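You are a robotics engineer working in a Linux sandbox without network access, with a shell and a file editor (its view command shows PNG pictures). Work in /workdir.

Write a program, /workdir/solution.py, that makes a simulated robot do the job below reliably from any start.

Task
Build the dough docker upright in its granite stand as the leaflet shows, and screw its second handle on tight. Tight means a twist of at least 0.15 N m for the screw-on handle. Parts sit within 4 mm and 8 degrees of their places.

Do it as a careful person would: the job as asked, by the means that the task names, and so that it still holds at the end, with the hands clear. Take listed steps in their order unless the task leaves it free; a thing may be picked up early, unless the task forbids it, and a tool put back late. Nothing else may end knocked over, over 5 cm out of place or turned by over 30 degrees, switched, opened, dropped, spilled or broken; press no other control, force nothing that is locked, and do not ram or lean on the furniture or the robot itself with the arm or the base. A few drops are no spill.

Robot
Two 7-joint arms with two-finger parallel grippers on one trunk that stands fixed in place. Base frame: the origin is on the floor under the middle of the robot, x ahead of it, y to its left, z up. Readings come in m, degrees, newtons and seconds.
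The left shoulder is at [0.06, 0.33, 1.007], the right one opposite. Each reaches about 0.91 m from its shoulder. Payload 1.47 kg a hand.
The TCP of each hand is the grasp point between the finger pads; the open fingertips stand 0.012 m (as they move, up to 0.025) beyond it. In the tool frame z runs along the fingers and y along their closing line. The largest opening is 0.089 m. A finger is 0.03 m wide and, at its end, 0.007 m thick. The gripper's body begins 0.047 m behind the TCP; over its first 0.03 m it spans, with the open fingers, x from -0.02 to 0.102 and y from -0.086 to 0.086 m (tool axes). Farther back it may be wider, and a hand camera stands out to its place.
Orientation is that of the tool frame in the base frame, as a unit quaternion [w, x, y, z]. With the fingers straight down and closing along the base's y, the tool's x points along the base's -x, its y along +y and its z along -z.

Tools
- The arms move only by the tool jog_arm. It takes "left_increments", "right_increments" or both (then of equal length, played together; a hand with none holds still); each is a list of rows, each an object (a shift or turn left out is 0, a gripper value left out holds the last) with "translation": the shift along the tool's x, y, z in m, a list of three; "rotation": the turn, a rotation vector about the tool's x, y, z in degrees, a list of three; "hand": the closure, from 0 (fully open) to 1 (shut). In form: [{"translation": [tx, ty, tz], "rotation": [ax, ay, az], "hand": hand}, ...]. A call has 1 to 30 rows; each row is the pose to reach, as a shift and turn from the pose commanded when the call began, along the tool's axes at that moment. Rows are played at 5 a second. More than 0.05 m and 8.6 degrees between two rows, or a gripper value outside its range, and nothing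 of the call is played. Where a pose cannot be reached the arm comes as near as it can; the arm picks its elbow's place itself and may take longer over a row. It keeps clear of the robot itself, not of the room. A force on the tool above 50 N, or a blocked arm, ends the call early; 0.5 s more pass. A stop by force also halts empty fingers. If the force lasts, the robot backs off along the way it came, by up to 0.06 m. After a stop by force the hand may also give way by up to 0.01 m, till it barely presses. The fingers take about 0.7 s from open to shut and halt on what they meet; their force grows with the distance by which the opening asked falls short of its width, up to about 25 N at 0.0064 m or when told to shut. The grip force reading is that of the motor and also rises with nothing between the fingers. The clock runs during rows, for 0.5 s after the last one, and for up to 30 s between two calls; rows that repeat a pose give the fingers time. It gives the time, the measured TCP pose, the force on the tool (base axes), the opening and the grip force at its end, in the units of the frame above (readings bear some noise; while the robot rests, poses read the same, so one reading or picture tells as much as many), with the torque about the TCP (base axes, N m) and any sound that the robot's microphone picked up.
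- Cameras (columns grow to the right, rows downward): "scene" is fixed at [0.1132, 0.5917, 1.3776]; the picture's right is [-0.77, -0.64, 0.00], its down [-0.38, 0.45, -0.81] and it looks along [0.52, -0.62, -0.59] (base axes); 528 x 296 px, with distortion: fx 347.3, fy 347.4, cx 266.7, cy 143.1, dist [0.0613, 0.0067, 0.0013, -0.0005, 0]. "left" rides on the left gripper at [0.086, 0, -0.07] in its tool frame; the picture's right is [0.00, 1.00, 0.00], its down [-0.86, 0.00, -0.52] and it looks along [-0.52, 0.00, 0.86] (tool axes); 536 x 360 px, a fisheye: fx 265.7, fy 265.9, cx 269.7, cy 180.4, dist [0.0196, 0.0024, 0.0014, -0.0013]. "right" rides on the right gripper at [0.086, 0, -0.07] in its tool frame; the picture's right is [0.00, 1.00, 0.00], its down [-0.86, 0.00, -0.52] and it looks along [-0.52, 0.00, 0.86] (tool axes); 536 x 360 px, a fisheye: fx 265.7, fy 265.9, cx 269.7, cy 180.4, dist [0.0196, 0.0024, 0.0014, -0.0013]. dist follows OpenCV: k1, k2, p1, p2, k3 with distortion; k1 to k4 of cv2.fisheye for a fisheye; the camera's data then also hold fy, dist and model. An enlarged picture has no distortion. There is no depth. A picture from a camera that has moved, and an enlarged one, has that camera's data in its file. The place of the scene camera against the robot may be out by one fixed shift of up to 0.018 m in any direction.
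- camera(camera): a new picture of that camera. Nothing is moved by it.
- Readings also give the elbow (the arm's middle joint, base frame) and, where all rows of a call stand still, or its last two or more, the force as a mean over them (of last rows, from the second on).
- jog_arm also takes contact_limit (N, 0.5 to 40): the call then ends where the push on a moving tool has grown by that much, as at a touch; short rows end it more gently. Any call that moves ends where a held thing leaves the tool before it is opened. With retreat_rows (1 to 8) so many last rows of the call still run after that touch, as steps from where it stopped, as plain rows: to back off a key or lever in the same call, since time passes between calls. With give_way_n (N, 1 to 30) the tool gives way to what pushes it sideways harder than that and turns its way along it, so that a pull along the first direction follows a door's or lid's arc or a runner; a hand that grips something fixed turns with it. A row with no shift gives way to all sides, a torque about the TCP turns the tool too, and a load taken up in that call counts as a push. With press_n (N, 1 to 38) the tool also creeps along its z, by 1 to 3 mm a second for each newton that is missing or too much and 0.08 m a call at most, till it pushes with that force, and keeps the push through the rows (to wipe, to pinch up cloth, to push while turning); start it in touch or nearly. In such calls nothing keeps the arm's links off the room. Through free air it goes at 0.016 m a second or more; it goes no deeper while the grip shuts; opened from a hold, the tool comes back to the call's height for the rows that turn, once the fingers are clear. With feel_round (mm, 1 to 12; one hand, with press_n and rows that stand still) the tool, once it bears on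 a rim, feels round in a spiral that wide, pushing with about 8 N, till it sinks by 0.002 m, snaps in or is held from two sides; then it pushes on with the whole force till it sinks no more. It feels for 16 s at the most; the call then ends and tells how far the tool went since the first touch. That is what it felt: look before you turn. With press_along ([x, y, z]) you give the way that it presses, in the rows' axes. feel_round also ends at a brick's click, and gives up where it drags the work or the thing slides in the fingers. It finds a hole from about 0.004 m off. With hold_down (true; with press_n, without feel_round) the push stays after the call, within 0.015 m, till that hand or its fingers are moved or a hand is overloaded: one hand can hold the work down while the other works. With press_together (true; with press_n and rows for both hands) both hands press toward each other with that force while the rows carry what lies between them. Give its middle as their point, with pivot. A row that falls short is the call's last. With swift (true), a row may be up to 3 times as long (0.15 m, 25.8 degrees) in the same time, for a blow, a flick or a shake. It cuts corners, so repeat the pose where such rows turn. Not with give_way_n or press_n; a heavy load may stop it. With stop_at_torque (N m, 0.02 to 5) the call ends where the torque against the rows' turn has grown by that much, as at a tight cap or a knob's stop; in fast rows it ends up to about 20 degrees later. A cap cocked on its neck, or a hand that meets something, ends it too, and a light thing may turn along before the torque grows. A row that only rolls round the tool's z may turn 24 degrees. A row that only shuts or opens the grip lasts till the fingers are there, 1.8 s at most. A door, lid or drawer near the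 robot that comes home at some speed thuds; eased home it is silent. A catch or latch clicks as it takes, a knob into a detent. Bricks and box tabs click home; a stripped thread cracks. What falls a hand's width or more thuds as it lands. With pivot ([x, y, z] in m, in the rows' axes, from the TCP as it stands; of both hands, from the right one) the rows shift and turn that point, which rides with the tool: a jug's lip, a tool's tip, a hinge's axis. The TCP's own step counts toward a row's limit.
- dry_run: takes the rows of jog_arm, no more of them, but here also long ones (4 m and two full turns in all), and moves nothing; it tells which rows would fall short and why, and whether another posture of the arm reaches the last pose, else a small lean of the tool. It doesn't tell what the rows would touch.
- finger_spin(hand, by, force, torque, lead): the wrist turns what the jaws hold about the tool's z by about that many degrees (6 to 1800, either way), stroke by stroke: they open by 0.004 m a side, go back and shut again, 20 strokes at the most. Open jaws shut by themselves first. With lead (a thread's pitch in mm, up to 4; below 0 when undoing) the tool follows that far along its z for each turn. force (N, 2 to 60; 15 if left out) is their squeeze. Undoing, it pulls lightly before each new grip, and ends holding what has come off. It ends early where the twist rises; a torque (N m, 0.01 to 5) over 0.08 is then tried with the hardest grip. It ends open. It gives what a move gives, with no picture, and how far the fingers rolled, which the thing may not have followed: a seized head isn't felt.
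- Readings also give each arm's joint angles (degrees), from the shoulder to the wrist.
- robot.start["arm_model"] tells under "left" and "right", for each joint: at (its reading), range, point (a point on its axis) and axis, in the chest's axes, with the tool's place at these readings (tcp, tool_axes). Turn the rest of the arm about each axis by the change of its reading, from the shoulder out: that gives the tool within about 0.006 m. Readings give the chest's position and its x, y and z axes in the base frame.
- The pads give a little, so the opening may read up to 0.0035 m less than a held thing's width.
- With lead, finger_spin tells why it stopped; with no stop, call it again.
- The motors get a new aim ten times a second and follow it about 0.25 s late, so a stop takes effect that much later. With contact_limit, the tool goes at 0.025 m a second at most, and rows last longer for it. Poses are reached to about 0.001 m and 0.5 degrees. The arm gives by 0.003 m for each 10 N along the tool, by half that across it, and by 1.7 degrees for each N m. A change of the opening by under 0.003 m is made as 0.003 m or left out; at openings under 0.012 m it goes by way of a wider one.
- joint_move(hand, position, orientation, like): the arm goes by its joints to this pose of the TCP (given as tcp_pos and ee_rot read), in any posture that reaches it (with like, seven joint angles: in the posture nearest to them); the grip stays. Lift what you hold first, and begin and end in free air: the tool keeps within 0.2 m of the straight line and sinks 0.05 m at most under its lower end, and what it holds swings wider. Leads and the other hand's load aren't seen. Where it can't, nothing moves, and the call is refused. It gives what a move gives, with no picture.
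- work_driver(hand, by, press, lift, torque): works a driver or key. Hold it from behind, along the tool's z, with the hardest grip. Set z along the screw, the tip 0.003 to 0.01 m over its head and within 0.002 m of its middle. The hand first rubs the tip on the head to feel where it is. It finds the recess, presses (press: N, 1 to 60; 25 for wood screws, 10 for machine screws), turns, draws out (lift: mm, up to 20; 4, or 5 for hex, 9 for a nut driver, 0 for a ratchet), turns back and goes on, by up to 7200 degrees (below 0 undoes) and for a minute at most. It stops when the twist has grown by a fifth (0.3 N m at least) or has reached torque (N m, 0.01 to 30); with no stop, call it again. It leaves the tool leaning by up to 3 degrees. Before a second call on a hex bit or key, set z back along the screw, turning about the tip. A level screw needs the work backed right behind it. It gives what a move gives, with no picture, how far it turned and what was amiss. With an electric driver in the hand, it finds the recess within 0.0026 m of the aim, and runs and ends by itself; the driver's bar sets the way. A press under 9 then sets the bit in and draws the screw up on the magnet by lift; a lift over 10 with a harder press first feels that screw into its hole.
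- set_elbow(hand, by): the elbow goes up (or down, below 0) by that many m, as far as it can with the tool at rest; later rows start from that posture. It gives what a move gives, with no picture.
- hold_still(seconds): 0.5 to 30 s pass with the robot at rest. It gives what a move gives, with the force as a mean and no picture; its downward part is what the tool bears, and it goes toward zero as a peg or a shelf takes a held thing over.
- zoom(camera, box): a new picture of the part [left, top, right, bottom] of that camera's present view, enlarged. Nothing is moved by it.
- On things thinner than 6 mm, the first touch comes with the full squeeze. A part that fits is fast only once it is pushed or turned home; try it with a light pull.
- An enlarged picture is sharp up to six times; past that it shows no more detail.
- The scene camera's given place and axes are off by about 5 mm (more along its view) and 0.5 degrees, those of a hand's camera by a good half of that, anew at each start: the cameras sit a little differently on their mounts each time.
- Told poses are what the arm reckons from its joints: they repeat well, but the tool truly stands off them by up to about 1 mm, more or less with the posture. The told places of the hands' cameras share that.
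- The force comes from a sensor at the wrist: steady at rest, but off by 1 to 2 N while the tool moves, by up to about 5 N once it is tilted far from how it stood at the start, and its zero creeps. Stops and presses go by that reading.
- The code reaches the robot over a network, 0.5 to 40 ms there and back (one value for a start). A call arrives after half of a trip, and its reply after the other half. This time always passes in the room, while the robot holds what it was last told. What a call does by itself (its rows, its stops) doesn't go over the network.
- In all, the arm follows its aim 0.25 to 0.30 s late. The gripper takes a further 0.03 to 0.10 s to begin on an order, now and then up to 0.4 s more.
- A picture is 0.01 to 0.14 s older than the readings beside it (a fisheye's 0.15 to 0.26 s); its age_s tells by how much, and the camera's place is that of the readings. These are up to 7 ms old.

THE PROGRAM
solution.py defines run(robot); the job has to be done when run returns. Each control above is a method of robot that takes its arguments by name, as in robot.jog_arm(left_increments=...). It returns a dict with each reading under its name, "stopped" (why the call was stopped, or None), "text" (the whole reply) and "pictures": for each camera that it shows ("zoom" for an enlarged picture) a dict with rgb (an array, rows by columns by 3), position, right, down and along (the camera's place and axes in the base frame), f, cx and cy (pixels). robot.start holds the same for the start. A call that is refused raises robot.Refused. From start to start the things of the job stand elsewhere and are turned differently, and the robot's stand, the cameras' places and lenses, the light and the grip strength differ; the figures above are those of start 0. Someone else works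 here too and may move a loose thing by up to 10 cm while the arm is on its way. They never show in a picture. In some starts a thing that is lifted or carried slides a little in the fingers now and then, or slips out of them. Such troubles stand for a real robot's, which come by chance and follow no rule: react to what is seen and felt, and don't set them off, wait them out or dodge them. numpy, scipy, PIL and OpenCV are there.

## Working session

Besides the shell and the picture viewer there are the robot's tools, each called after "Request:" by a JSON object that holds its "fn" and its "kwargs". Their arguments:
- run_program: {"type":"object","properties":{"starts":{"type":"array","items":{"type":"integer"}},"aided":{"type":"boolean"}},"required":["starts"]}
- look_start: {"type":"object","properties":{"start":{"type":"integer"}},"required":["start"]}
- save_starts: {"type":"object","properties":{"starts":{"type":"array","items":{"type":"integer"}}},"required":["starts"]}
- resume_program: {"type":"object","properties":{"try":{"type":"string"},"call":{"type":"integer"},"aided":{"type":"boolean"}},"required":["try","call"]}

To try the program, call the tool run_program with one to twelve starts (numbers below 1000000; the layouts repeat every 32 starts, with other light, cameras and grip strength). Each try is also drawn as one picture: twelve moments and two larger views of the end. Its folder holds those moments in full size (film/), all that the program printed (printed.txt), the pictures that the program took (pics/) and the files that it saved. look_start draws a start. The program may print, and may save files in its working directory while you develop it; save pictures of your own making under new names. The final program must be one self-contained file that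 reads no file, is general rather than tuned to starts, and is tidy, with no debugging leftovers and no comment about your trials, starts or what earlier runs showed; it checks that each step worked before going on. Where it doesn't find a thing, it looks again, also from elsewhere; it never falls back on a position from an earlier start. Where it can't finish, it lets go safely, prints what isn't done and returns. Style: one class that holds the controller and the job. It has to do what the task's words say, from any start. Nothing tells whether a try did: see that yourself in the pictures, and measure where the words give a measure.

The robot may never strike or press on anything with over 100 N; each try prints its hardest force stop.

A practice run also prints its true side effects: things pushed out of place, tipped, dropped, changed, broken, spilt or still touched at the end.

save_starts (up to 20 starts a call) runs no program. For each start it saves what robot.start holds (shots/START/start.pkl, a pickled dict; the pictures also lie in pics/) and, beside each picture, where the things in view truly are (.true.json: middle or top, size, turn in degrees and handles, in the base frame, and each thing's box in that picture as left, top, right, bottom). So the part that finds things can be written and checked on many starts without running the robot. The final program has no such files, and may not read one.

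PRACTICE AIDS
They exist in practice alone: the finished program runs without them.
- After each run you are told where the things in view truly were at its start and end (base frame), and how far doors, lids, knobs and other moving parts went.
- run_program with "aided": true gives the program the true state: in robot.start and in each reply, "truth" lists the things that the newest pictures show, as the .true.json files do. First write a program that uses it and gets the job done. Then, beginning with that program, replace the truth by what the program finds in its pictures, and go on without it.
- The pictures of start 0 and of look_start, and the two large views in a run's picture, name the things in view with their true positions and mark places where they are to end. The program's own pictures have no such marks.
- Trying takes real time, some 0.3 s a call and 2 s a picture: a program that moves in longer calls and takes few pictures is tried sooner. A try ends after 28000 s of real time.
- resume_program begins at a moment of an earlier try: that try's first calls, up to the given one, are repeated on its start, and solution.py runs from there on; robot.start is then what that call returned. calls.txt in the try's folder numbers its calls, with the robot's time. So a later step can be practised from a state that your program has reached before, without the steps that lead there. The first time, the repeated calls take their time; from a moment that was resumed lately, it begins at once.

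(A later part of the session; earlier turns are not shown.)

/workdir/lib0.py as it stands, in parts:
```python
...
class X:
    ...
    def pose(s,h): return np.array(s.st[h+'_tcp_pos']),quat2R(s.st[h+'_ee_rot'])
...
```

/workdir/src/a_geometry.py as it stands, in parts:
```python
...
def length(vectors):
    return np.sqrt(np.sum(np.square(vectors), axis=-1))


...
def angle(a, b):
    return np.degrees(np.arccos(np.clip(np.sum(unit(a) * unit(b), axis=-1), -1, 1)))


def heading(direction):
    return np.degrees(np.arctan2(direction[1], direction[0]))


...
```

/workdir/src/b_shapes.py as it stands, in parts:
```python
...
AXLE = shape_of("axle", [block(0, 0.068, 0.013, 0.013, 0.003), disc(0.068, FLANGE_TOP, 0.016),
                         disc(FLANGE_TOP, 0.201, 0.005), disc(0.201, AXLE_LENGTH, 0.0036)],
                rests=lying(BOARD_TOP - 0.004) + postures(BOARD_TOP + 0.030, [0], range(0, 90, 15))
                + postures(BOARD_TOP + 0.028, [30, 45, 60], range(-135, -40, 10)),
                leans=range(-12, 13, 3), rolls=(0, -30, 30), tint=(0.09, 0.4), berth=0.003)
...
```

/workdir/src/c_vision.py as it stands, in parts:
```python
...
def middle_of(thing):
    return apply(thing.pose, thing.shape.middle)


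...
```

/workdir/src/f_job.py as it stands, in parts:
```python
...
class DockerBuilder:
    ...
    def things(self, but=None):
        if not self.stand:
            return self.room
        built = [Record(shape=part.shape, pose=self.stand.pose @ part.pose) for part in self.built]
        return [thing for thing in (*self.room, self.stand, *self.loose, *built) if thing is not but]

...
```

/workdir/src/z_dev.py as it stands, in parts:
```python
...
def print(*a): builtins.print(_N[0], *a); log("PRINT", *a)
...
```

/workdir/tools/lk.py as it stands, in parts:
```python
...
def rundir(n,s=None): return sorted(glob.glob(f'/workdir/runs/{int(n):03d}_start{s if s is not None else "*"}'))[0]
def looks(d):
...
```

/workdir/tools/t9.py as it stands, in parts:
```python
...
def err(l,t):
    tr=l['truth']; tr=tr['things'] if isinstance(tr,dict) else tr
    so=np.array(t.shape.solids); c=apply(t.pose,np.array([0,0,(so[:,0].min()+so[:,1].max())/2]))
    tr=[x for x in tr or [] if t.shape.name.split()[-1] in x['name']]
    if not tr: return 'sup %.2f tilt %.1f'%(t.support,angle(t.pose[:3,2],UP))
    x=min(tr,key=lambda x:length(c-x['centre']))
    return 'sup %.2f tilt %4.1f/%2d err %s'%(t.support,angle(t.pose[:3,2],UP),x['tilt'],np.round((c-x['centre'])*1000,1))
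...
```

```bash
cd /workdir; sed -n 1,260p src/f_job.py
```

```text
# ------------------------------------------------------------------------------------------------ the job
SIDES = {"left": 1, "right": -1}
ORDER = [AXLE, *STACK, HANDLE]
PATIENCE = 30
NUDGES = np.array([(0, 0), (1.5, 0), (-1.5, 0), (0.8, 1.3), (-0.8, -1.3), (-0.8, 1.3), (0.8, -1.3)]) * MM
SNUG = 0.1
TIGHT = 0.34


class DockerBuilder:
    """The robot's controller and the job. One hand works at a time while the other waits out of the way.

    A step that goes wrong raises RuntimeError; the part's move is then begun anew from what the cameras show."""

    def __init__(self, robot):
        self.robot, self.state = robot, dict(robot.start)
        chest = frame(robot.start["chest position"])
        chest[:3, :3] = np.array(robot.start["chest axes"]).T
        self.arms = {hand: arm_of(robot.start["arm_model"][hand], chest) for hand in SIDES}
        self.mounts = dict.fromkeys(SIDES, CAMERA)
        self.hand = "right"
        self.aim = self.tool()
        self.room, self.stand, self.loose = [Record(shape=TABLE, pose=rise(TABLE_TOP))], None, []
        self.built, self.held, self.offered, self.outdated = [], None, None, True
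        self.tight, self.setbacks, self.chance = False, 0, np.random.default_rng(0)

    # ---- the robot's controls
    def call(self, control, **arguments):
        try:
            reply = getattr(self.robot, control)(**arguments)
        except self.robot.Refused as refusal:
            raise RuntimeError(f"{control} was refused: {refusal}") from refusal
        self.state.update(reply)
        return reply

    def reading(self, name):
        return np.array(self.state[f"{self.hand}_{name}"])

    def tool(self):
        pose = frame(self.reading("tcp_pos"))
        pose[:3, :3] = Rotation.from_quat(np.roll(self.reading("ee_rot"), -1)).as_matrix()
        return pose

    def rest(self):
        """Waits till the arm is still, and returns the upward force on the tool."""
        self.call("hold_still", seconds=0.5)
        return self.reading("mean force")[2]

    def arrived(self, stop, aim):
        """Notes where a move has left the commanded pose, and checks that the held part is still there."""
        self.aim = self.tool() if stop else aim
        if self.held and self.reading("grip_width") < self.held.grips.width - 0.007:
            self.held = None
            raise RuntimeError("it left the fingers")

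    def jog(self, *poses, step=0.03, turn=7.5, **options):
        """Goes through the poses in straight lines, and returns why it was stopped, if it was."""
        path = [row for a, b in zip((self.aim, *poses), poses) for row in line(a, b, step, turn)]
        for first in range(0, len(path), 30):
            rows = [relative(self.aim, pose) for pose in path[first:first + 30]]
            rows = [{"translation": row[:3, 3].tolist(), "rotation": turn_of(row).tolist()} for row in rows]
            stop = self.call("jog_arm", **{f"{self.hand}_increments": rows}, **options)["stopped"]
            self.arrived(stop or "press_n" in options, path[first + len(rows) - 1])
            if stop:
                return stop
        return None

    def go(self, *poses):
        """A straight move through free air."""
        if self.jog(*poses) or length(self.reading("tcp_pos") - poses[-1][:3, 3]) > 0.006:
            self.aim = self.tool()
            raise RuntimeError("the arm was held up")

    def feel(self, pose, force):
        """Goes toward a pose till something pushes back, and returns how far short it ended."""
        self.jog(pose, step=0.004, contact_limit=force)
        return length(self.reading("tcp_pos") - pose[:3, 3])

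    def fingers(self, opening):
        if abs(self.reading("grip_width") - opening) > 0.002:
            self.call("jog_arm", **{f"{self.hand}_increments": [{"hand": 1 - opening / FULL_OPENING}]})

    def grip(self, grips):
        self.fingers(0)
        if abs(self.reading("grip_width") - grips.width) > 0.004:
            self.fingers(grips.opening)
            raise RuntimeError("the fingers didn't close on it")

    def travel(self, pose, joints=None):
        """Goes to a pose by the joints, round the things that are known."""
        arm = self.arms[self.hand]
        joints = inverse(arm, pose[None])[0][0] if joints is None else joints
        way = route(arm, self.reading("joint angles"), joints, self.riding(), self.things())
        if way is None:
            raise RuntimeError("no free way for the arm")
        for posture, aim in zip(way, [*forward(arm, way)[0][:-1], pose]):
            orientation = np.roll(Rotation.from_matrix(aim[:3, :3]).as_quat(), 1)
            stop = self.call("joint_move", hand=self.hand, position=aim[:3, 3].tolist(),
                             orientation=orientation.tolist(), like=posture.tolist())["stopped"]
            self.arrived(stop, aim)
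            if stop:
                raise RuntimeError("the arm was held up")

    def park(self):
        pose = downward(PARKED * [1, SIDES[self.hand], 1], 0, 15)
        if length(self.reading("tcp_pos") - pose[:3, 3]) > 0.01:
            self.travel(pose)

    def use(self, hand):
        """Parks the working hand and takes up the given one."""
        if hand != self.hand:
            self.park()
            self.hand = hand
            self.aim = self.tool()

    # ---- what is where
    def things(self, but=None):
        if not self.stand:
            return self.room
        built = [Record(shape=part.shape, pose=self.stand.pose @ part.pose) for part in self.built]
        return [thing for thing in (*self.room, self.stand, *self.loose, *built) if thing is not but]

    def riding(self):
        """The hand and what it holds, as balls in the tool frame."""
        balls = hand_balls(self.reading("grip_width"))
        return np.vstack([balls, carried(self.held.pose, self.held.shape.balls)]) if self.held else balls

    def view(self, picture):
        tool = self.tool()
        return view_of(picture, tool @ self.mounts[self.hand], carried(tool, hand_balls(self.reading("grip_width"))))

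    def look(self, *things):
        """An enlarged picture of the things from the working hand, as a list of one view."""
        self.rest()
        lens = view_of(self.robot.start["pictures"][self.hand], self.tool() @ self.mounts[self.hand])
        pixels = project(lens, np.vstack([apply(thing.pose, thing.shape.balls[:, :3]) for thing in things]))
        size = np.array(lens.clear.shape[::-1])
        low, high = np.clip([pixels.min(0) - 25, pixels.max(0) + 25], 0, size)
        half = np.clip((high - low).max(), 100, size.min()) / 2
        centre = np.clip((low + high) / 2, half, size - half)
        box = np.r_[centre - half, centre + half].astype(int).tolist()
        return [self.view(self.call("zoom", camera=self.hand, box=box)["pictures"]["zoom"])]

    def calibrate(self):
        """Finds how the working hand's camera sits on its mount, from where it sees the open fingers."""
        self.fingers(FULL_OPENING)
        self.rest()
        views = [view_of(self.call("zoom", camera=self.hand, box=[left, 215, left + 80, 320])["pictures"]["zoom"],
                         CAMERA) for left in (120, 340)]
        seen = best_fit(views, FINGERS, [np.eye(4)], grid(*[np.arange(-10, 11) * MM] * 3), MM, FINGERS.slack)
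        if seen.support < CLEARLY_SEEN:
            raise RuntimeError(f"the {self.hand} camera doesn't show the fingers")
        self.mounts[self.hand] = relative(seen.pose, CAMERA)

    def overview(self):
        """Views of the working hand's half of the table, from other places after each setback."""
        side, views = SIDES[self.hand], []
        for x, y, yaw, tilt in ((0.52, 0.36, 0, 15), (0.68, 0.31, 0, 35), (0.6, 0.1, -25, 25)):
            wander = self.chance.uniform(-0.03, 0.03, 3) * [1, 1, 0] * (self.setbacks > 0)
            self.travel(downward(wander + (x, y * side, 1.05), yaw * side, tilt))
            self.rest()
            views.append(self.view(self.call("camera", camera=self.hand)["pictures"][self.hand]))
        return views

    def survey(self):
        """Finds the furnishings, the stand and the parts that are still loose."""
        views = []
        for hand in sorted(SIDES, key=lambda hand: hand != self.hand):
            self.use(hand)
            self.fingers(FULL_OPENING)
            views += self.overview()
        self.room, self.stand, self.loose = scene_in(views, ORDER[len(self.built):], self.setbacks // 3)
        self.outdated = False

    def go_near(self, part, unrest):
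        """Brings a camera near a part; the more unrest, the likelier from an unusual side."""
        balls = carried(part.pose, part.shape.balls)[:, :3]
        away = 0.085 + 0.5 * length(np.ptp(balls, axis=0))
        stands = grid(range(0, 360, 30), (0, 15, 50, 65), (away, away + 0.05, away + 0.1))
        tools = np.array([downward(balls.mean(0), yaw, tilt) @ frame((0.25 * far, 0, -far)) for yaw, tilt, far in stands])
        options = []
        for hand, arm in self.arms.items():
            costs, joints = efforts(arm, [(tools, hand_balls(FULL_OPENING), [*self.things(), part])])
            costs = self.dither(costs + 10 * stands[:, 2] + np.abs(stands[:, 1] - 15) / 100, unrest)
            costs += 4 * length(balls.mean(0) - arm.points[0])
            options.append((costs.min(), hand, tools[costs.argmin()], joints[0, costs.argmin()]))
        cost, hand, pose, joints = min(options, key=lambda option: option[0])
        if not np.isfinite(cost):
            raise RuntimeError("no camera gets near it")
        self.use(hand)
        self.fingers(FULL_OPENING)
        self.travel(pose, joints)

    # ---- planning
    def dither(self, costs, unrest):
        """Costs with some chance added, so that a move that failed isn't tried over and over."""
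        return costs + self.chance.uniform(0, min(0.4 * unrest, 2), len(costs))

    def seat_height(self):
        """How high over the stand's foot the next part belongs."""
        return SOCKET_FLOOR + (FLANGE_TOP + RING_HEIGHT * (len(self.built) - 1) if self.built else 0)

    def goals(self, shape):
        """Where a part may go next: its place on the docker, else a free spot from which to take it anew."""
        spins = np.array([spin(turn) for turn in range(0, 360, {AXLE.name: 90, WHEEL.name: 30}.get(shape.name, 15))])
        if shape is AXLE:
            ends, mouth = [SOCKET_FLOOR], STAND_HEIGHT
        elif shape is HANDLE:
            ends, mouth = [AXLE_TIP], AXLE_TIP
        else:
            ends = [max(AXLE_TIP - depth, self.seat_height() + 0.003) for depth in (0.06, 0.045, 0.035, 0.025)]
            mouth = AXLE_TIP
        poses = np.concatenate([self.stand.pose @ rise(end) @ spins for end in ends])
        falls = poses[:, 2, 3] - poses[:, 2, 3].min()
        yield Record(final=True, poses=poses, costs=20 * falls, over=TABLE_TOP + mouth + HOVER)
        spots, costs = free_spots(self.things(), self.stand)
        for stance in stances(shape):
            poses = np.array([frame(spot, (0, 0, turn)) @ stance for spot in spots for turn in range(0, 360, 30)])
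            yield Record(final=False, poses=poses, costs=np.repeat(costs, 12), over=BOARD_TOP + 0.05)

    def plan_pick(self, part, grips):
        """The hand and the grip of a kind that bring a part nearest to its place, or None."""
        things, picks = self.things(but=part), []
        for hand, arm in self.arms.items():
            costs, joints = efforts(arm, picking(part, grips, things))
            costs = self.dither(costs + grips.costs, self.setbacks) + 0.3 * (hand != self.hand)
            picks += [(costs[i], hand, i, joints[0, i]) for i in np.flatnonzero(np.isfinite(costs))]
        for goal in self.goals(part.shape):
            best, tried = Record(cost=np.inf), set()
            for cost, hand, i, joints in sorted(picks, key=lambda pick: pick[0]):
                if cost < best.cost and (hand, grips.families[i]) not in tried:
                    tried.add((hand, grips.families[i]))
                    held = Record(shape=part.shape, grips=grips, pose=np.linalg.inv(grips.holds[i]), tries=0)
                    cost += plan_placing(self.arms[hand], held, goal, things).cost
                    if cost < best.cost:
                        best = Record(cost=cost, hand=hand, grip=grips.poses[i], joints=joints, held=held)
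            if np.isfinite(best.cost):
                return best
        return None

    def plan_delivery(self):
        for goal in self.goals(self.held.shape):
            if goal.final and (self.outdated or self.held.tries >= len(NUDGES)):
                continue
            plan = plan_placing(self.arms[self.hand], self.held, goal, self.things())
            if np.isfinite(plan.cost):
                return plan
        raise RuntimeError("there is nowhere to put it")

    # ---- fetching a part
    def see(self, part, reach):
        """Looks for a loose part near where it should be, and notes where it is."""
        views = self.look(part)
        step = max(0.0015, reach / 8)
        seen = best_fit(views, part.shape, guesses(part), around(reach, step), step, part.shape.slack, tries=6)
        seen = settled(views, seen, self.room)
        if seen.support < CLEARLY_SEEN:
            raise RuntimeError("it isn't where it was seen")
        part.pose = seen.pose
```

```bash
cd /workdir; sed -n 260,510p src/f_job.py
```

```text
    def choose(self, shape):
        """The first loose part of a shape that a hand can take after a close look, and the plan for that."""
        parts = [part for part in self.loose if part.shape is shape]
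        if not parts:
            raise RuntimeError("it is nowhere to be seen")
        for part in np.roll(parts, -(self.setbacks // 2)):
            self.go_near(part, self.setbacks)
            self.see(part, 0.016)
            for grips in GRIPS[shape.name]:
                plan = self.plan_pick(part, grips)
                if plan:
                    return part, plan
        raise RuntimeError("no hand can take it where it lies")

    def fetch(self, shape):
        if self.outdated:
            self.survey()
        part, plan = self.choose(shape)
        self.use(plan.hand)
        self.fingers(FULL_OPENING)
        self.travel(backed(part.pose @ plan.grip), plan.joints)
        self.see(part, 0.008)
        grasp = part.pose @ plan.grip
        self.fingers(plan.held.grips.opening)
        self.go(backed(grasp, APPROACH / 2))
        if self.feel(grasp, 5) > 0.003:
            raise RuntimeError("the fingers met something on the way to it")
        self.grip(plan.held.grips)
        self.held, self.loose = plan.held, [other for other in self.loose if other is not part]
        self.held.pose[:3, 3] += relative(self.tool(), grasp)[:3, 3] * [1, 0, 1]
        self.go(lifted(self.aim))

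    # ---- delivering it
    def carrying(self):
        return Record(shape=self.held.shape, pose=self.tool() @ self.held.pose)

    def sight(self, *marks):
        """Measures how the part sits in the fingers and, by a mark on the docker, where that stands."""
        views = self.look(self.carrying(), *marks)
        part = in_fingers(views, self.carrying(), self.tool())
        self.held.pose = relative(self.tool(), part.pose)
        for mark in marks:
            seen = level_fit(views, mark, 0.01)
            if min(seen.support, part.support) < CLEARLY_SEEN:
                self.outdated = self.held.tries > 1
                raise RuntimeError("it can't be lined up with its place")
            yaw = heading((seen if mark is self.stand else self.stand).pose[:3, 0])
            self.stand.pose = frame((*seen.pose[:2, 3], TABLE_TOP), (0, 0, yaw))

    def hover(self, place, height):
        """Brings the held part over a place, and returns the tool's pose with the part down there."""
        down = place @ np.linalg.inv(self.held.pose)
        self.go(shifted(down, UP * height))
        return down

    def release(self):
        opening, self.held = self.held.grips.opening, None
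        self.fingers(opening)
        self.go(backed(self.aim))

    def deliver(self):
        """Brings the held part to the docker, or else puts it down to be taken anew."""
        shape, plan = self.held.shape, self.plan_delivery()
        nudge = NUDGES[self.held.tries % len(NUDGES)]
        self.held.tries += 1
        self.offered = None
        self.travel(plan.lookout, plan.joints)
        if not plan.final:
            self.sight()
            self.feel(shifted(self.hover(plan.place, plan.descent), -0.003 * UP), 2.5)
            self.loose.insert(0, self.carrying())
            self.release()
            return
        place = relative(self.stand.pose, plan.place)
        self.sight([thing for thing in self.things()[::-1] if thing.shape in (STAND, AXLE, WHEEL)][0]
                   if self.built else self.stand)
        ahead = level_ahead(self.aim)
        place = shifted(self.stand.pose @ place, nudge[0] * ahead + nudge[1] * np.cross(UP, ahead))
        if shape is HANDLE:
            self.screw_on(self.hover(place, plan.descent))
        else:
            self.offered = Record(shape=shape, pose=rise(self.seat_height()))
            self.slide_on(self.hover(place, plan.descent))

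    def slide_on(self, down):
        """Lowers the axle into its socket or a ring onto the axle, and lets go once it is well in."""
        mouth, spare = (AXLE_TIP, 0) if self.built else (STAND_HEIGHT, 0.004)
        self.feel(shifted(down, -spare * UP), 4)
        if self.carrying().pose[2, 3] > TABLE_TOP + mouth - 0.008:
            raise RuntimeError("it didn't go in")
        self.release()

    def confirm(self):
        """Checks that the part last offered to the docker sits in its place, looking from elsewhere if need be."""
        part = Record(shape=self.offered.shape, pose=self.stand.pose @ self.offered.pose)
        for again in range(3):
            if again:
                self.go_near(part, again - 1)
            if level_fit(self.look(part), part, 0.004).support > CLEARLY_SEEN:
                self.built.append(self.offered)
                self.offered = None
                return
        self.offered = None
        raise RuntimeError("it isn't in its place")

    # ---- the screw-on handle
    def screwed(self, pose, degrees):
        """A pose turned clockwise about the docker's axis, and sunk as the thread would sink it."""
        axis = self.stand.pose[:3, 3]
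        return frame(axis - UP * THREAD_PITCH * degrees / 360, (0, 0, -degrees)) @ shifted(pose, -axis)

    def stroke(self, home, end, **options):
        """Turns the hand about the docker's axis to so many degrees past a pose; tells whether it got there."""
        start = self.turned(home, self.aim)
        turns = np.linspace(start, end, int(abs(end - start) / 7.5) + 2)[1:]
        return not self.jog(*[self.screwed(home, turn) for turn in turns], turn=8.5, **options)

    @staticmethod
    def turned(home, pose):
        return -turn_of(pose @ np.linalg.inv(home))[2]

    def twist(self):
        """The torque on the hand about the docker's axis."""
        lever = self.reading("tcp_pos") - self.stand.pose[:3, 3]
        return self.reading("torque")[2] + np.cross(lever, self.reading("wrist_force"))[2]

    def start_thread(self, down):
        """Sets the handle on the stud and turns it under pressure; a light pull tells whether the thread took."""
        weight = self.rest()
        self.feel(shifted(down, -0.008 * UP), 3)
        home = self.aim
        self.stroke(home, STROKE, press_n=5, press_along=(-UP @ home[:3, :3]).tolist())
        # A press leaves the commanded pose some way under the tool, so the rise is measured.
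        for _ in range(6):
            self.jog(shifted(self.aim, 0.003 * UP))
            self.aim = self.tool()
            if self.aim[2, 3] > home[2, 3] + 0.002:
                break
        if self.rest() > weight - 2:
            raise RuntimeError("the thread didn't take")
        self.jog(self.screwed(home, STROKE))
        return home

    def turn_down(self, home, bearing):
        """One stroke: fast while the handle runs free, in small steps once it bears. Returns the last twist."""
        idle, twist, steps = self.twist(), 0, 3 * bearing
        self.grip(GRIPS[HANDLE.name][0])
        for _ in range(STROKE):
            if not steps and twist < SNUG:
                steps = 0 if self.stroke(home, STROKE, stop_at_torque=SNUG + 0.02) else 3
            else:
                self.stroke(home, self.turned(home, self.aim) + 4)
                steps = max(steps - 1, 0)
            twist = self.twist() - idle
            if twist > TIGHT or self.turned(home, self.aim) > STROKE - 1:
                break
        return twist

    def screw_on(self, down):
        """Starts the handle and screws it down stroke by stroke. It is let go only once the thread holds it."""
        home = self.start_thread(down)
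        grip, self.held, twist = self.held.pose, None, 0
        self.offered = Record(shape=HANDLE, pose=rise(self.seat_height()))
        for strokes in range(1, 2 * FULL_TURNS * 360 // STROKE):
            self.fingers(0.05)
            home = shifted(home, -UP * THREAD_PITCH * STROKE / 360)
            self.stroke(home, self.turned(home, self.aim) - STROKE)
            twist = self.turn_down(home, twist > SNUG)
            if twist > TIGHT:
                break
        self.offered.pose = self.offered.pose @ spin(heading(relative(self.stand.pose, self.tool() @ grip)[:3, 0]))
        self.tight = twist > TIGHT and strokes * STROKE > (FULL_TURNS - 2) * 360
        self.fingers(0.05)
        self.go(backed(self.aim))

    # ---- the whole
    def recover(self):
        """Gets the hand clear after a setback."""
        self.outdated = self.outdated or not self.held
        self.jog(shifted(self.aim, LIFT * UP) if self.held else backed(self.aim))

    def persist(self, task, step):
        """Repeats a step till it tells that the task is done, and gets clear after each setback."""
        self.setbacks, stuck = 0, False
        for _ in range(PATIENCE):
            try:
                if stuck:
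                    stuck = False
                    self.recover()
                if step():
                    return
            except RuntimeError as setback:
                print(f"{task}: {setback}")
                self.setbacks, stuck = self.setbacks + 1, True
        raise RuntimeError(f"gave up on the {task}")

    def get_ready(self):
        for hand in SIDES:
            self.hand = hand
            self.aim = self.tool()
            self.go(shifted(self.aim, UP * max(1.1 - self.aim[2, 3], 0)))
            self.park()
            self.calibrate()
        return True

    def advance(self):
        """Takes the next step with the part that is due, and tells whether that is now on the docker."""
        count = len(self.built)
        if self.held:
            self.deliver()
        elif self.offered:
            self.confirm()
        else:
            self.fetch(ORDER[count])
        return len(self.built) > count

    def withdraw(self):
        """Puts down what is still held, and parks the hand."""
        self.outdated = True
        if self.held and self.setbacks < 3:
            self.deliver()
        elif self.held:
            self.feel(shifted(self.aim, UP * (TABLE_TOP - self.aim[2, 3])), 3)
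            self.release()
        self.park()
        return True

    def build(self):
        try:
            self.persist("cameras", self.get_ready)
            for shape in ORDER:
                self.persist(shape.name, self.advance)
        except RuntimeError as failure:
            missing = ", ".join(shape.name for shape in ORDER[len(self.built):])
            print(f"Not done ({failure}). Still to go on: {missing}.")
        if not self.tight:
            print("Not done: the screw-on handle isn't screwed down tight.")
        with suppress(RuntimeError):
            self.persist("withdrawal", self.withdraw)


def run(robot):
    DockerBuilder(robot).build()
```

```bash
cd /workdir; ls tools runs | head -100; for f in off.py lk.py t9.py t10.py ed.py build.py; do echo "--- $f"; cat tools/$f; done; nproc; free -g
```

```text
runs:
002_start1
003_start0
004_start13
005_start13
006_start14
006_start3
006_start6
006_start9
007_start13
008_start13
009_start13
010_start13
011_start13
012_start13
013_start13
014_start13
015_start13
016_start13
017_start13
018_start0
018_start6
019_start10
019_start11
019_start14
019_start15
019_start3
019_start9

tools:
ba.py
build.py
cal2.py
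cam.py
ed.py
fing.py
lk.py
lst.py
meas.py
mont.py
off.py
orth.py
reach.py
show.py
sv.py
t1.py
t10.py
t2.py
t3.py
t4.py
t5.py
t6.py
t7.py
t8.py
t9.py
--- off.py
import os; os.environ['OMP_NUM_THREADS']='1'; os.environ['OPENBLAS_NUM_THREADS']='1'
import sys,pickle,json,glob,time
for _f in sorted(glob.glob('/workdir/src/[a-y]_*.py')): exec(compile(open(_f).read(),_f,'exec'),globals())
cv2.setNumThreads(1)
np.set_printoptions(suppress=True,linewidth=200)
def draw(view,things,sc=1,gamma=1):
    im=cv2.resize(np.clip(255*(view.rgb/255)**gamma*(0.6+0.4*view.clear[...,None]),0,255).astype(np.uint8)[...,::-1],None,fx=sc,fy=sc,interpolation=cv2.INTER_CUBIC).copy()
    for t in things:
        for u in drawn_edges(view,t.shape,t.pose)[1]:
            if np.abs(u).max()<2000: cv2.circle(im,tuple(int(round(16*((a+0.5)*sc-0.5))) for a in u),14,(0,255,0),-1,shift=4)
    return im
def tile(ims,cols,out='/workdir/out/m.png',size=None):
    if size: ims=[cv2.resize(i,(size,int(size*i.shape[0]/i.shape[1])),interpolation=cv2.INTER_AREA) for i in ims]
    h=max(i.shape[0] for i in ims); w=max(i.shape[1] for i in ims); rows=(len(ims)+cols-1)//cols
    M=np.zeros((rows*h,cols*w,3),np.uint8)
    for k,i in enumerate(ims):
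        r,c=divmod(k,cols); M[r*h:r*h+i.shape[0],c*w:c*w+i.shape[1]]=i
    cv2.imwrite(out,M)
def truth(s):
    seen={}
    for f in glob.glob(f'/workdir/shots/{s%32}/pics/*.true.json'):
        for t in json.load(open(f))['things']: seen[(t['name'],tuple(t['centre']))]=t
    return list(seen.values())
def load(png):
    j=json.load(open(png.replace('.png','.json'))); j['rgb']=cv2.imread(png)[...,::-1].copy(); return j
--- lk.py
from off import *
SH={s.name:s for s in (WHEEL,SPACER,COLLAR,HANDLE,AXLE,STAND,HOLDER,BOARD,LEAFLET,WALL,FINGERS)}
def rundir(n,s=None): return sorted(glob.glob(f'/workdir/runs/{int(n):03d}_start{s if s is not None else "*"}'))[0]
def looks(d):
    L=pickle.load(open(d+'/looks.pkl','rb'))
    nums=[int(l.split()[0]) for l in open(d+'/log.txt') if len(l.split())>1 and l.split()[1] in('zoom','camera') and 'REFUSED' not in l]
    fs=[f for f in sorted(glob.glob(d+'/pics/*.png'),key=lambda f:int(f.split('/')[-1].split('_')[0])) if not f.split('/')[-1].startswith('000_')]
    m=dict(zip(nums[::-1],fs[::-1])) if len(fs)>=len(nums) else dict(zip(nums,fs))
    for l in L:
        for v in l['views']: v['file']=m.get(v['number'])
        l['n']=l['views'][-1]['number']
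    return L
def vw(l): return [view_of(load(v['file']),v['pose'],v['hiding']) for v in l['views']]
def things(l): return [Record(shape=SH[n],pose=p,support=s) for n,p,s in l['found']]
if __name__=='__main__':
    d=rundir(*sys.argv[1].split('.')); L=looks(d); want=[int(a) for a in sys.argv[2:] if a.isdigit()]; names=[a for a in sys.argv[2:] if not a.isdigit()]
    ims=[]
    for n in sorted({l['n'] for l in L}):
        ls=[l for l in L if l['n']==n]
        if want and n not in want: continue
        if names and not any(a in l['kind']+l['found'][0][0] for l in ls for a in names if l['kind']!='scene_in' or a=='scene'): continue
        if any(l['kind']=='settled' for l in ls): ls=[l for l in ls if l['kind']=='settled']
        for v in vw(ls[0]):
            im=draw(v,[t for l in ls for t in things(l)],gamma=0.8); cv2.putText(im,f"{n} "+' '.join('%.2f'%t.support for l in ls for t in things(l)[:2]),(5,25),0,0.8,(0,255,255),2); ims.append(im)
    k=len(ims); tile(ims,min(k,3) if k<=6 else 4 if k<=12 else 5,size=None if k<=6 else 400 if k<=12 else 320)
--- t9.py
from lk import *
# re-run the close looks of a run with the present code
def room_of(L,n):
    s=[l for l in L if l['kind']=='scene_in' and l['n']<=n][-1]
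    return [t for t in things(s) if t.shape in (BOARD,WALL,LEAFLET,HOLDER)], things(s)
def err(l,t):
    tr=l['truth']; tr=tr['things'] if isinstance(tr,dict) else tr
    so=np.array(t.shape.solids); c=apply(t.pose,np.array([0,0,(so[:,0].min()+so[:,1].max())/2]))
    tr=[x for x in tr or [] if t.shape.name.split()[-1] in x['name']]
    if not tr: return 'sup %.2f tilt %.1f'%(t.support,angle(t.pose[:3,2],UP))
    x=min(tr,key=lambda x:length(c-x['centre']))
    return 'sup %.2f tilt %4.1f/%2d err %s'%(t.support,angle(t.pose[:3,2],UP),x['tilt'],np.round((c-x['centre'])*1000,1))
if __name__=='__main__':
  ims=[]
  for run in sys.argv[1].split(','):
    L=looks(rundir(*run.split('.'))); names=sys.argv[2:]
    for i,l in enumerate(L):
        if l['kind']=='settled' and (not names or any(a in l['found'][0][0] for a in names)):
            b=L[i-1]; sh=SH[l['found'][0][0]]; v=vw(l); room,all_=room_of(L,l['n']); ps=b['args'][1]
            t0=time.time()
            prev=[k for k in L[:i-1] if k['kind'] in('settled','scene_in')][-1]
            first=not(prev['kind']=='settled' and prev['found'][0][0]==sh.name and l['n']-prev['n']<8)
            part=Record(shape=sh,pose=ps[0] if len(ps)<70 else ps[len(ps)//2-1]); reach=0.016 if first else 0.008; step=max(0.0015,reach/8)
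            s=best_fit(v,sh,guesses(part),around(reach,step),step,sh.slack,tries=6); r=settled(v,s,room)
            print(run,l['n'],sh.name[:6],'1st' if first else '2nd','OLD',err(l,things(l)[0]),'| FREE %.2f'%s.support,'NEW',err(l,r),'%.1fs'%(time.time()-t0))
            ims.append(draw(v[0],[r]))
  tile(ims[:12],4,size=400)
--- t10.py
from t9 import *
ims=[]
for run in ('19.9','19.10','18.6'):
    L=looks(rundir(*run.split('.')))
    for l in L:
        if l['kind']=='settled' and l['found'][0][0]=='axle' and angle(l['found'][0][1][:3,2],UP)>10 and l['found'][0][2]>0.42:
            p=l['found'][0][1]; side=unit(np.cross(UP,p[:3,2])); roll=(np.degrees(np.arctan2(side@p[:3,1],side@p[:3,0]))+45)%90-45
            print(run,l['n'],'level side at roll %.1f'%roll,err(l,things(l)[0]))
            ims.append(draw(vw(l)[0],things(l)))
tile(ims,3)
--- ed.py
def sub(f,a,b):
    s=open(f).read(); assert s.count(a)==1,(f,a,s.count(a)); open(f,'w').write(s.replace(a,b))
A,B,C,D,E,F,Z=[f'/workdir/src/{n}.py' for n in ('a_geometry','b_shapes','c_vision','d_arm','e_plans','f_job','z_dev')]
--- build.py
import glob,sys
fs=sorted(glob.glob('/workdir/src/[a-y]_*.py'))+(['/workdir/src/z_dev.py'] if 'dev' in sys.argv else [])+[a for a in sys.argv[1:] if a.endswith('.py')]
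s=''.join(open(f).read() for f in fs)
compile(s,'solution.py','exec'); open('/workdir/solution.py','w').write(s); print(len(s.splitlines()),'lines')
2
               total        used        free      shared  buff/cache   available
Mem:               3           0           3           0           0           3
Swap:              0           0           0
```

```bash
cd /workdir; cat > tools/t11.py <<'E'
from t9 import *
for run in ('18.0','18.6','19.3','19.14','19.11','19.15','19.9','19.10'):
    L=looks(rundir(*run.split('.')))
    k=0
    for l in L:
        if l['kind'] in('settled','scene_in','in_fingers'):
          for t in things(l):
            if t.shape is AXLE and k<8:
                k+=1
                eye=l['views'][-1]['pose'][:3,3]; 
                tr=l['truth']; tr=tr['things'] if isinstance(tr,dict) else tr
                tr=[x for x in tr or [] if 'axle' in x['name']]
                print(run,l['n'],l['kind'],'view angle %.0f dist %.2f'%(angle(eye-middle_of(t),t.pose[:3,2]),length(eye-middle_of(t))),'hd %.1f'%(heading(t.pose[:3,0])%90),'true',tr and tr[0]['yaw']%90,err(l,t))
E
cd tools; python t11.py
```

```text
18.0 29 scene_in view angle 60 dist 0.74 hd 11.3 true 5.0 sup 0.64 tilt  0.3/ 0 err [ 0.9 -1.9 -0.2]
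18.0 33 settled view angle 19 dist 0.34 hd 8.0 true 5.0 sup 0.56 tilt  0.0/ 0 err [-0.5 -0.5  0.2]
18.0 36 settled view angle 3 dist 0.31 hd 3.2 true 5.0 sup 0.52 tilt  0.0/ 0 err [-0.2 -0.1  0.2]
18.0 44 in_fingers view angle 10 dist 0.26 hd 5.3 true 5.0 sup 0.59 tilt  0.2/ 0 err [ 0.2 -0.4 -0.2]
18.6 29 scene_in view angle 112 dist 0.67 hd 8.1 true 5.0 sup 0.43 tilt 56.5/46 err [ 4.8 -8.6 -8.3]
18.6 33 settled view angle 65 dist 0.32 hd 80.5 true 5.0 sup 0.27 tilt 51.7/46 err [ 1.6 -3.  -5.2]
18.6 53 scene_in view angle 92 dist 0.68 hd 6.0 true 5.0 sup 0.46 tilt 34.6/46 err [-1.2 11.7 15.1]
18.6 57 settled view angle 27 dist 0.35 hd 6.8 true 5.0 sup 0.30 tilt 34.7/46 err [ 1.3  5.1 13.4]
18.6 77 scene_in view angle 103 dist 0.68 hd 4.5 true 5.0 sup 0.45 tilt 46.0/46 err [2.4 1.2 5.4]
18.6 81 settled view angle 67 dist 0.32 hd 89.1 true 5.0 sup 0.36 tilt 50.4/46 err [2.4 1.  4.3]
18.6 101 scene_in view angle 104 dist 0.67 hd 6.9 true 5.0 sup 0.48 tilt 47.5/46 err [1.9 0.8 3.6]
18.6 101 scene_in view angle 79 dist 0.47 hd 4.8 true 5.0 sup 0.35 tilt 91.4/46 err [ 50.1 372.  -66.7]
19.3 29 scene_in view angle 53 dist 0.62 hd 77.4 true 86.0 sup 0.73 tilt  0.2/ 0 err [0.3 1.4 0.2]
19.3 33 settled view angle 19 dist 0.35 hd 89.1 true 86.0 sup 0.60 tilt  0.0/ 0 err [0.6 1.6 0.2]
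19.3 36 settled view angle 1 dist 0.32 hd 6.3 true 86.0 sup 0.50 tilt  0.0/ 0 err [0.8 1.1 0.2]
19.3 45 in_fingers view angle 6 dist 0.27 hd 61.1 true 49.0 sup 0.65 tilt  0.6/ 1 err [-0.   0.9  0.4]
19.3 51 in_fingers view angle 6 dist 0.26 hd 60.7 true 49.0 sup 0.64 tilt  0.4/ 0 err [-0.6  0.4  1.7]
19.3 57 in_fingers view angle 6 dist 0.26 hd 60.5 true 49.0 sup 0.68 tilt  1.2/ 1 err [ 0.1 -0.2  1.7]
19.3 63 in_fingers view angle 6 dist 0.27 hd 60.2 true 48.0 sup 0.60 tilt  0.4/ 1 err [-0.2 -0.9  0.2]
19.3 69 in_fingers view angle 5 dist 0.27 hd 59.9 true 48.0 sup 0.68 tilt  1.0/ 2 err [-0.7 -1.1  0.2]
19.14 29 scene_in view angle 62 dist 0.77 hd 78.9 true 81.0 sup 0.70 tilt  0.5/ 0 err [ 0.9 -1.6 -4.3]
19.14 33 settled view angle 19 dist 0.34 hd 82.0 true 81.0 sup 0.64 tilt  0.0/ 0 err [0.2 0.2 0.2]
19.14 36 settled view angle 3 dist 0.32 hd 29.8 true 81.0 sup 0.59 tilt  0.0/ 0 err [0.4 0.4 0.2]
19.14 44 in_fingers view angle 9 dist 0.27 hd 53.6 true 14.0 sup 0.52 tilt  0.9/ 0 err [-1.4  0.1  0.6]
19.14 50 in_fingers view angle 9 dist 0.27 hd 54.5 true 14.0 sup 0.48 tilt  0.6/ 0 err [-1.6  0.1  0.1]
19.14 56 in_fingers view angle 9 dist 0.27 hd 54.3 true 14.0 sup 0.46 tilt  0.1/ 1 err [-1.8  0.2 -0.2]
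19.14 62 in_fingers view angle 9 dist 0.27 hd 54.6 true 15.0 sup 0.48 tilt  0.1/ 1 err [-1.7  0.5 -0. ]
19.14 68 in_fingers view angle 9 dist 0.27 hd 55.4 true 15.0 sup 0.53 tilt  0.1/ 1 err [-1.2 -0.2 -0.9]
19.11 29 scene_in view angle 48 dist 0.55 hd 47.9 true 77.0 sup 0.59 tilt  0.1/ 0 err [ 0.2  0.1 -2.3]
19.11 33 settled view angle 10 dist 0.34 hd 76.0 true 77.0 sup 0.56 tilt  0.0/ 0 err [-1.1 -0.2  0.2]
19.11 36 settled view angle 3 dist 0.31 hd 76.6 true 77.0 sup 0.53 tilt  0.0/ 0 err [-0.5  0.1  0.2]
19.11 44 in_fingers view angle 10 dist 0.26 hd 5.9 true 4.0 sup 0.68 tilt  0.3/ 0 err [-0.3 -0.6  0.1]
19.15 29 scene_in view angle 48 dist 0.57 hd 79.9 true 78.0 sup 0.69 tilt  0.2/ 0 err [-0.3 -0.3  0.9]
19.15 33 settled view angle 20 dist 0.35 hd 80.8 true 78.0 sup 0.60 tilt  0.0/ 0 err [ 0.  -1.   0.2]
19.15 36 settled view angle 3 dist 0.32 hd 79.8 true 78.0 sup 0.60 tilt  0.0/ 0 err [-0.1 -1.   0.3]
19.15 45 in_fingers view angle 10 dist 0.27 hd 88.4 true 88.0 sup 0.58 tilt  0.3/ 0 err [-0.1 -1.9 -0.5]
19.9 29 scene_in view angle 67 dist 0.45 hd 32.3 true 5.0 sup 0.59 tilt 89.1/87 err [ 2.  1. -1.]
19.9 33 settled view angle 94 dist 0.29 hd 89.1 true 5.0 sup 0.62 tilt 88.3/87 err [-0.3 -0.1  0.1]
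19.9 36 settled view angle 42 dist 0.22 hd 2.0 true 5.0 sup 0.56 tilt 89.2/87 err [-0.5  2.7 -0.1]
19.9 45 in_fingers view angle 26 dist 0.19 hd 54.3 true 34.0 sup 0.60 tilt  0.7/ 2 err [ 0.4 -1.1 -1.7]
19.9 51 in_fingers view angle 26 dist 0.19 hd 54.5 true 35.0 sup 0.60 tilt  0.1/ 1 err [ 0.5 -1.  -1.6]
19.9 57 in_fingers view angle 26 dist 0.19 hd 54.5 true 35.0 sup 0.59 tilt  0.0/ 1 err [ 0.2 -0.9 -1.7]
19.9 63 in_fingers view angle 26 dist 0.19 hd 54.5 true 35.0 sup 0.60 tilt  0.0/ 1 err [-0.  -1.5 -1.7]
19.9 69 in_fingers view angle 26 dist 0.19 hd 54.3 true 35.0 sup 0.60 tilt  0.1/ 1 err [ 0.8 -1.4 -1. ]
19.10 29 scene_in view angle 103 dist 0.67 hd 0.6 true 0.0 sup 0.53 tilt 47.6/46 err [-3.3  0.9  0.8]
19.10 33 settled view angle 66 dist 0.33 hd 1.8 true 0.0 sup 0.63 tilt 47.7/46 err [-0.3 -1.4  0.5]
19.10 36 settled view angle 39 dist 0.22 hd 88.1 true 0.0 sup 0.65 tilt 48.6/46 err [-0.3 -0.9 -0.4]
19.10 45 in_fingers view angle 23 dist 0.18 hd 29.9 true 31.0 sup 0.59 tilt  1.2/ 2 err [ 0.9 -0.3  0.1]
19.10 51 in_fingers view angle 23 dist 0.18 hd 29.2 true 30.0 sup 0.61 tilt  0.1/ 1 err [0.8 0.8 0.5]
19.10 57 in_fingers view angle 23 dist 0.18 hd 29.0 true 29.0 sup 0.62 tilt  0.2/ 1 err [0.3 0.4 0.8]
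19.10 63 in_fingers view angle 23 dist 0.18 hd 29.0 true 30.0 sup 0.63 tilt  0.2/ 1 err [ 0.4  0.9 -0. ]
19.10 69 in_fingers view angle 23 dist 0.18 hd 29.0 true 30.0 sup 0.63 tilt  0.1/ 0 err [-0.   1.4  0.6]
```

```bash
cd /workdir; for r in 018_start0 018_start6 019_start10 019_start11; do echo "== $r"; grep -n "turn_down" runs/$r/log.txt | tail -4 | cut -c1-100; n=$(grep -n "turn_down" runs/$r/log.txt | tail -1 | cut -d: -f1); sed -n "$((n-16)),$((n))p" runs/$r/log.txt | sed -e 's/jog_arm//' -e 's/q \[[^]]*\]//' | cut -c1-190; done
```

```text
== 018_start0
769:  > turn_down twist 0.09 cpu 0.0
774:  > turn_down twist 0.07 cpu 0.0
782:  > turn_down twist 0.33 cpu 0.0
787:  > turn_down twist 0.44 cpu 0.0
535  r {'n': 13} t 904.9 [0.6723, -0.0521, 1.0173]  w 0.0499 F [-1.0, -0.6, 0.2] Tz -0.03 
536  r {'n': 1, 'hand': 1.0} t 905.9 [0.6727, -0.0524, 1.0166]  w 0.0259 F [-1.2, -0.7, -0.1] Tz -0.05 
537  r {'stop_at_torque': 0.12, 'n': 13} t 909.2 [0.672, -0.0489, 1.0165]  w 0.0259 F [-0.7, -0.1, 0.0] Tz 0.04 
  > turn_down twist 0.07 cpu 0.0
538  r {'n': 1, 'hand': 0.44} t 910.2 [0.6721, -0.049, 1.0167]  w 0.0499 F [-0.9, 0.0, -0.2] Tz 0.02 
539  r {'n': 13} t 913.4 [0.673, -0.0531, 1.0166]  w 0.0499 F [-1.1, -0.6, -0.2] Tz -0.04 
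540  r {'n': 1, 'hand': 1.0} t 914.5 [0.6725, -0.0525, 1.0162]  w 0.0259 F [-1.2, -0.6, 0.1] Tz -0.05 
541  r {'stop_at_torque': 0.12, 'n': 13} t 917.6 [0.6725, -0.0499, 1.0159]  w 0.0259 F [-0.6, -0.8, 0.2] Tz -0.14 STOP stopped in row 13 (right hand): the torque grew by the amount asked; th
542  r {'n': 1} t 918.4 [0.6721, -0.0491, 1.0157]  w 0.0259 F [-1.4, -0.6, 1.6] Tz 0.04 
543  r {'n': 1} t 919.2 [0.6731, -0.0494, 1.0159]  w 0.0259 F [-1.2, -0.6, 2.3] Tz 0.25 
544  r {'n': 1} t 919.9 [0.6732, -0.0495, 1.0158]  w 0.0259 F [-1.0, -0.4, 2.2] Tz 0.29 
  > turn_down twist 0.33 cpu 0.0
545  r {'n': 1, 'hand': 0.44} t 921.1 [0.6731, -0.0494, 1.0146]  w 0.0499 F [-0.7, -0.2, -0.1] Tz 0.02 
546  r {'n': 13} t 924.2 [0.6735, -0.0528, 1.0154]  w 0.0499 F [-0.9, -0.4, 0.2] Tz -0.03 
547  r {'n': 1, 'hand': 1.0} t 925.4 [0.6735, -0.0529, 1.0154]  w 0.0264 F [-1.6, -0.2, 0.3] Tz 0.04 
548  r {'n': 1} t 926.2 [0.6731, -0.0524, 1.0154]  w 0.0264 F [-1.2, -1.0, 0.1] Tz 0.41 
  > turn_down twist 0.44 cpu 0.0
== 018_start6
1140:  > turn_down twist 0.01 cpu 0.0
1145:  > turn_down twist 0.01 cpu 0.0
1154:  > turn_down twist 0.28 cpu 0.0
1159:  > turn_down twist 0.81 cpu 0.0
720  l {'n': 1, 'hand': 1.0} t 1314.1 [0.5873, 0.0483, 1.0177]  w 0.0259 F [0.8, -0.4, -0.5] Tz -0.01 
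721  l {'stop_at_torque': 0.12, 'n': 13} t 1317.7 [0.5857, 0.0484, 1.0175]  w 0.0259 F [0.2, 0.5, -0.3] Tz 0.01 
  > turn_down twist 0.01 cpu 0.0
722  l {'n': 1, 'hand': 0.44} t 1318.7 [0.5861, 0.0475, 1.0177]  w 0.0499 F [0.8, -0.5, -0.4] Tz -0.01 
723  l {'n': 13} t 1321.9 [0.5874, 0.0487, 1.0171]  w 0.0499 F [0.7, -0.7, 0.0] Tz -0.01 
724  l {'n': 1, 'hand': 1.0} t 1323.1 [0.5874, 0.0489, 1.0172]  w 0.0259 F [0.7, -0.5, -0.2] Tz -0.01 
725  l {'stop_at_torque': 0.12, 'n': 12} t 1326.0 [0.5861, 0.0482, 1.0172]  w 0.0259 F [0.6, -0.4, -0.4] Tz -0.06 STOP stopped in row 12 (left hand): the torque grew by the amount asked; the
726  l {'n': 1} t 1326.7 [0.5865, 0.048, 1.0171]  w 0.0259 F [0.1, 0.3, 2.6] Tz 0.13 
727  l {'n': 1} t 1327.5 [0.5866, 0.0484, 1.0171]  w 0.0259 F [0.5, 0.1, 2.9] Tz 0.21 
728  l {'n': 1} t 1328.3 [0.5867, 0.0487, 1.0169]  w 0.0259 F [0.1, -0.1, 2.7] Tz 0.26 
729  l {'n': 1} t 1329.1 [0.5865, 0.0485, 1.0169]  w 0.0259 F [0.3, 0.1, 2.7] Tz 0.27 
  > turn_down twist 0.28 cpu 0.0
730  l {'n': 1, 'hand': 0.44} t 1330.0 [0.5865, 0.048, 1.0153]  w 0.0499 F [0.5, -0.8, -0.2] Tz -0.01 
731  l {'n': 13} t 1333.2 [0.588, 0.0488, 1.0157]  w 0.0499 F [0.5, -0.7, -0.3] Tz -0.01 
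732  l {'n': 1, 'hand': 1.0} t 1334.4 [0.5881, 0.049, 1.015]  w 0.0259 F [0.8, -0.7, -0.4] Tz 0.02 
733  l {'n': 1} t 1335.2 [0.5882, 0.0493, 1.015]  w 0.0264 F [0.7, -1.0, -0.1] Tz 0.8 
  > turn_down twist 0.81 cpu 0.0
== 019_start10
746:  > turn_down twist 0.02 cpu 0.0
751:  > turn_down twist 0.02 cpu 0.0
760:  > turn_down twist 0.27 cpu 0.1
766:  > turn_down twist 0.83 cpu 0.0
520  l {'stop_at_torque': 0.12, 'n': 13} t 874.9 [0.6101, -0.048, 1.0168]  w 0.026 F [-1.2, 0.7, 2.2] Tz 0.0 
  > turn_down twist 0.02 cpu 0.0
521  l {'n': 1, 'hand': 0.44} t 875.8 [0.6113, -0.0483, 1.0162]  w 0.05 F [0.2, 0.0, -1.0] Tz -0.01 
522  l {'n': 13} t 879.2 [0.6089, -0.0485, 1.0161]  w 0.05 F [0.6, 0.3, -0.5] Tz -0.01 
523  l {'n': 1, 'hand': 1.0} t 880.4 [0.6091, -0.0485, 1.0166]  w 0.026 F [0.5, 0.4, -0.6] Tz 0.0 
524  l {'stop_at_torque': 0.12, 'n': 13} t 883.4 [0.6106, -0.0485, 1.0165]  w 0.026 F [-0.2, 0.3, -0.2] Tz -0.04 STOP stopped in row 12 (left hand): the torque grew by the amount asked; the 
525  l {'n': 1} t 884.2 [0.6083, -0.0479, 1.0164]  w 0.026 F [-0.3, -0.3, 0.4] Tz 0.08 
526  l {'n': 1} t 885.2 [0.6085, -0.0479, 1.0164]  w 0.026 F [-0.7, -2.0, 1.5] Tz 0.19 
527  l {'n': 1} t 885.9 [0.6085, -0.0479, 1.0164]  w 0.026 F [-0.9, -1.3, 2.0] Tz 0.23 
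528  l {'n': 1} t 886.8 [0.6084, -0.0477, 1.0164]  w 0.026 F [-0.5, -1.4, 1.5] Tz 0.26 
  > turn_down twist 0.27 cpu 0.1
529  l {'n': 1, 'hand': 0.44} t 888.0 [0.6084, -0.0471, 1.0158]  w 0.05 F [0.4, 0.2, -0.7] Tz -0.02 
530  l {'n': 13} t 891.3 [0.6065, -0.0468, 1.0152]  w 0.05 F [0.2, 0.2, -0.7] Tz -0.01 
531  l {'n': 1, 'hand': 1.0} t 892.5 [0.6065, -0.0469, 1.0155]  w 0.026 F [0.3, 0.1, -0.7] Tz -0.01 
532  l {'n': 1} t 893.2 [0.6066, -0.0467, 1.0155]  w 0.026 F [0.0, -0.4, -0.3] Tz 0.3 
533  l {'n': 1} t 894.0 [0.6069, -0.0467, 1.0155]  w 0.0273 F [0.7, -1.0, -0.5] Tz 0.82 
  > turn_down twist 0.83 cpu 0.0
== 019_start11
740:  > turn_down twist 0.11 cpu 0.0
748:  > turn_down twist 0.10 cpu 0.0
753:  > turn_down twist 0.10 cpu 0.0
764:  > turn_down twist 0.35 cpu 0.1
  > turn_down twist 0.10 cpu 0.0
526  l {'n': 1, 'hand': 0.44} t 883.1 [0.7219, 0.037, 1.0161]  w 0.05 F [-0.9, -0.1, 0.7] Tz 0.04 
527  l {'n': 13} t 886.4 [0.7204, 0.0315, 1.0174]  w 0.05 F [-0.7, -0.4, 0.6] Tz -0.02 
528  l {'n': 1, 'hand': 1.0} t 887.5 [0.7205, 0.0313, 1.0164]  w 0.026 F [-0.5, -0.4, 0.7] Tz -0.03 
529  l {'stop_at_torque': 0.12, 'n': 13} t 892.0 [0.7227, 0.0374, 1.0162]  w 0.026 F [-0.2, -0.5, 0.8] Tz 0.08 
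  > turn_down twist 0.10 cpu 0.0
530  l {'n': 1, 'hand': 0.44} t 893.0 [0.7226, 0.0374, 1.0162]  w 0.05 F [-0.8, -0.3, 0.6] Tz 0.05 
531  l {'n': 13} t 896.2 [0.7202, 0.0313, 1.0164]  w 0.05 F [-0.8, -0.3, 0.7] Tz -0.04 
532  l {'n': 1, 'hand': 1.0} t 897.4 [0.7203, 0.0313, 1.0166]  w 0.026 F [-0.7, -0.4, 0.9] Tz -0.05 
533  l {'n': 1} t 898.1 [0.72, 0.0313, 1.0166]  w 0.026 F [-0.7, -0.4, 1.0] Tz -0.01 
534  l {'n': 1} t 898.8 [0.7197, 0.0318, 1.0165]  w 0.026 F [-0.6, -0.9, 0.7] Tz -0.01 
535  l {'n': 1} t 899.5 [0.7199, 0.0322, 1.0165]  w 0.026 F [-0.5, -0.7, 0.8] Tz 0.0 
536  l {'stop_at_torque': 0.12, 'n': 11} t 902.3 [0.7214, 0.0363, 1.0164]  w 0.026 F [-0.5, -0.4, 0.7] Tz 0.02 STOP stopped in row 10 (left hand): the torque grew by the amount asked; the co
537  l {'n': 1} t 903.0 [0.7222, 0.0364, 1.0162]  w 0.026 F [-0.1, 0.4, 3.0] Tz 0.23 
538  l {'n': 1} t 903.7 [0.7219, 0.0363, 1.0162]  w 0.026 F [0.4, 0.2, 4.1] Tz 0.29 
539  l {'n': 1} t 904.4 [0.7223, 0.0363, 1.0162]  w 0.026 F [0.3, 0.1, 3.5] Tz 0.31 
  > turn_down twist 0.35 cpu 0.1
```

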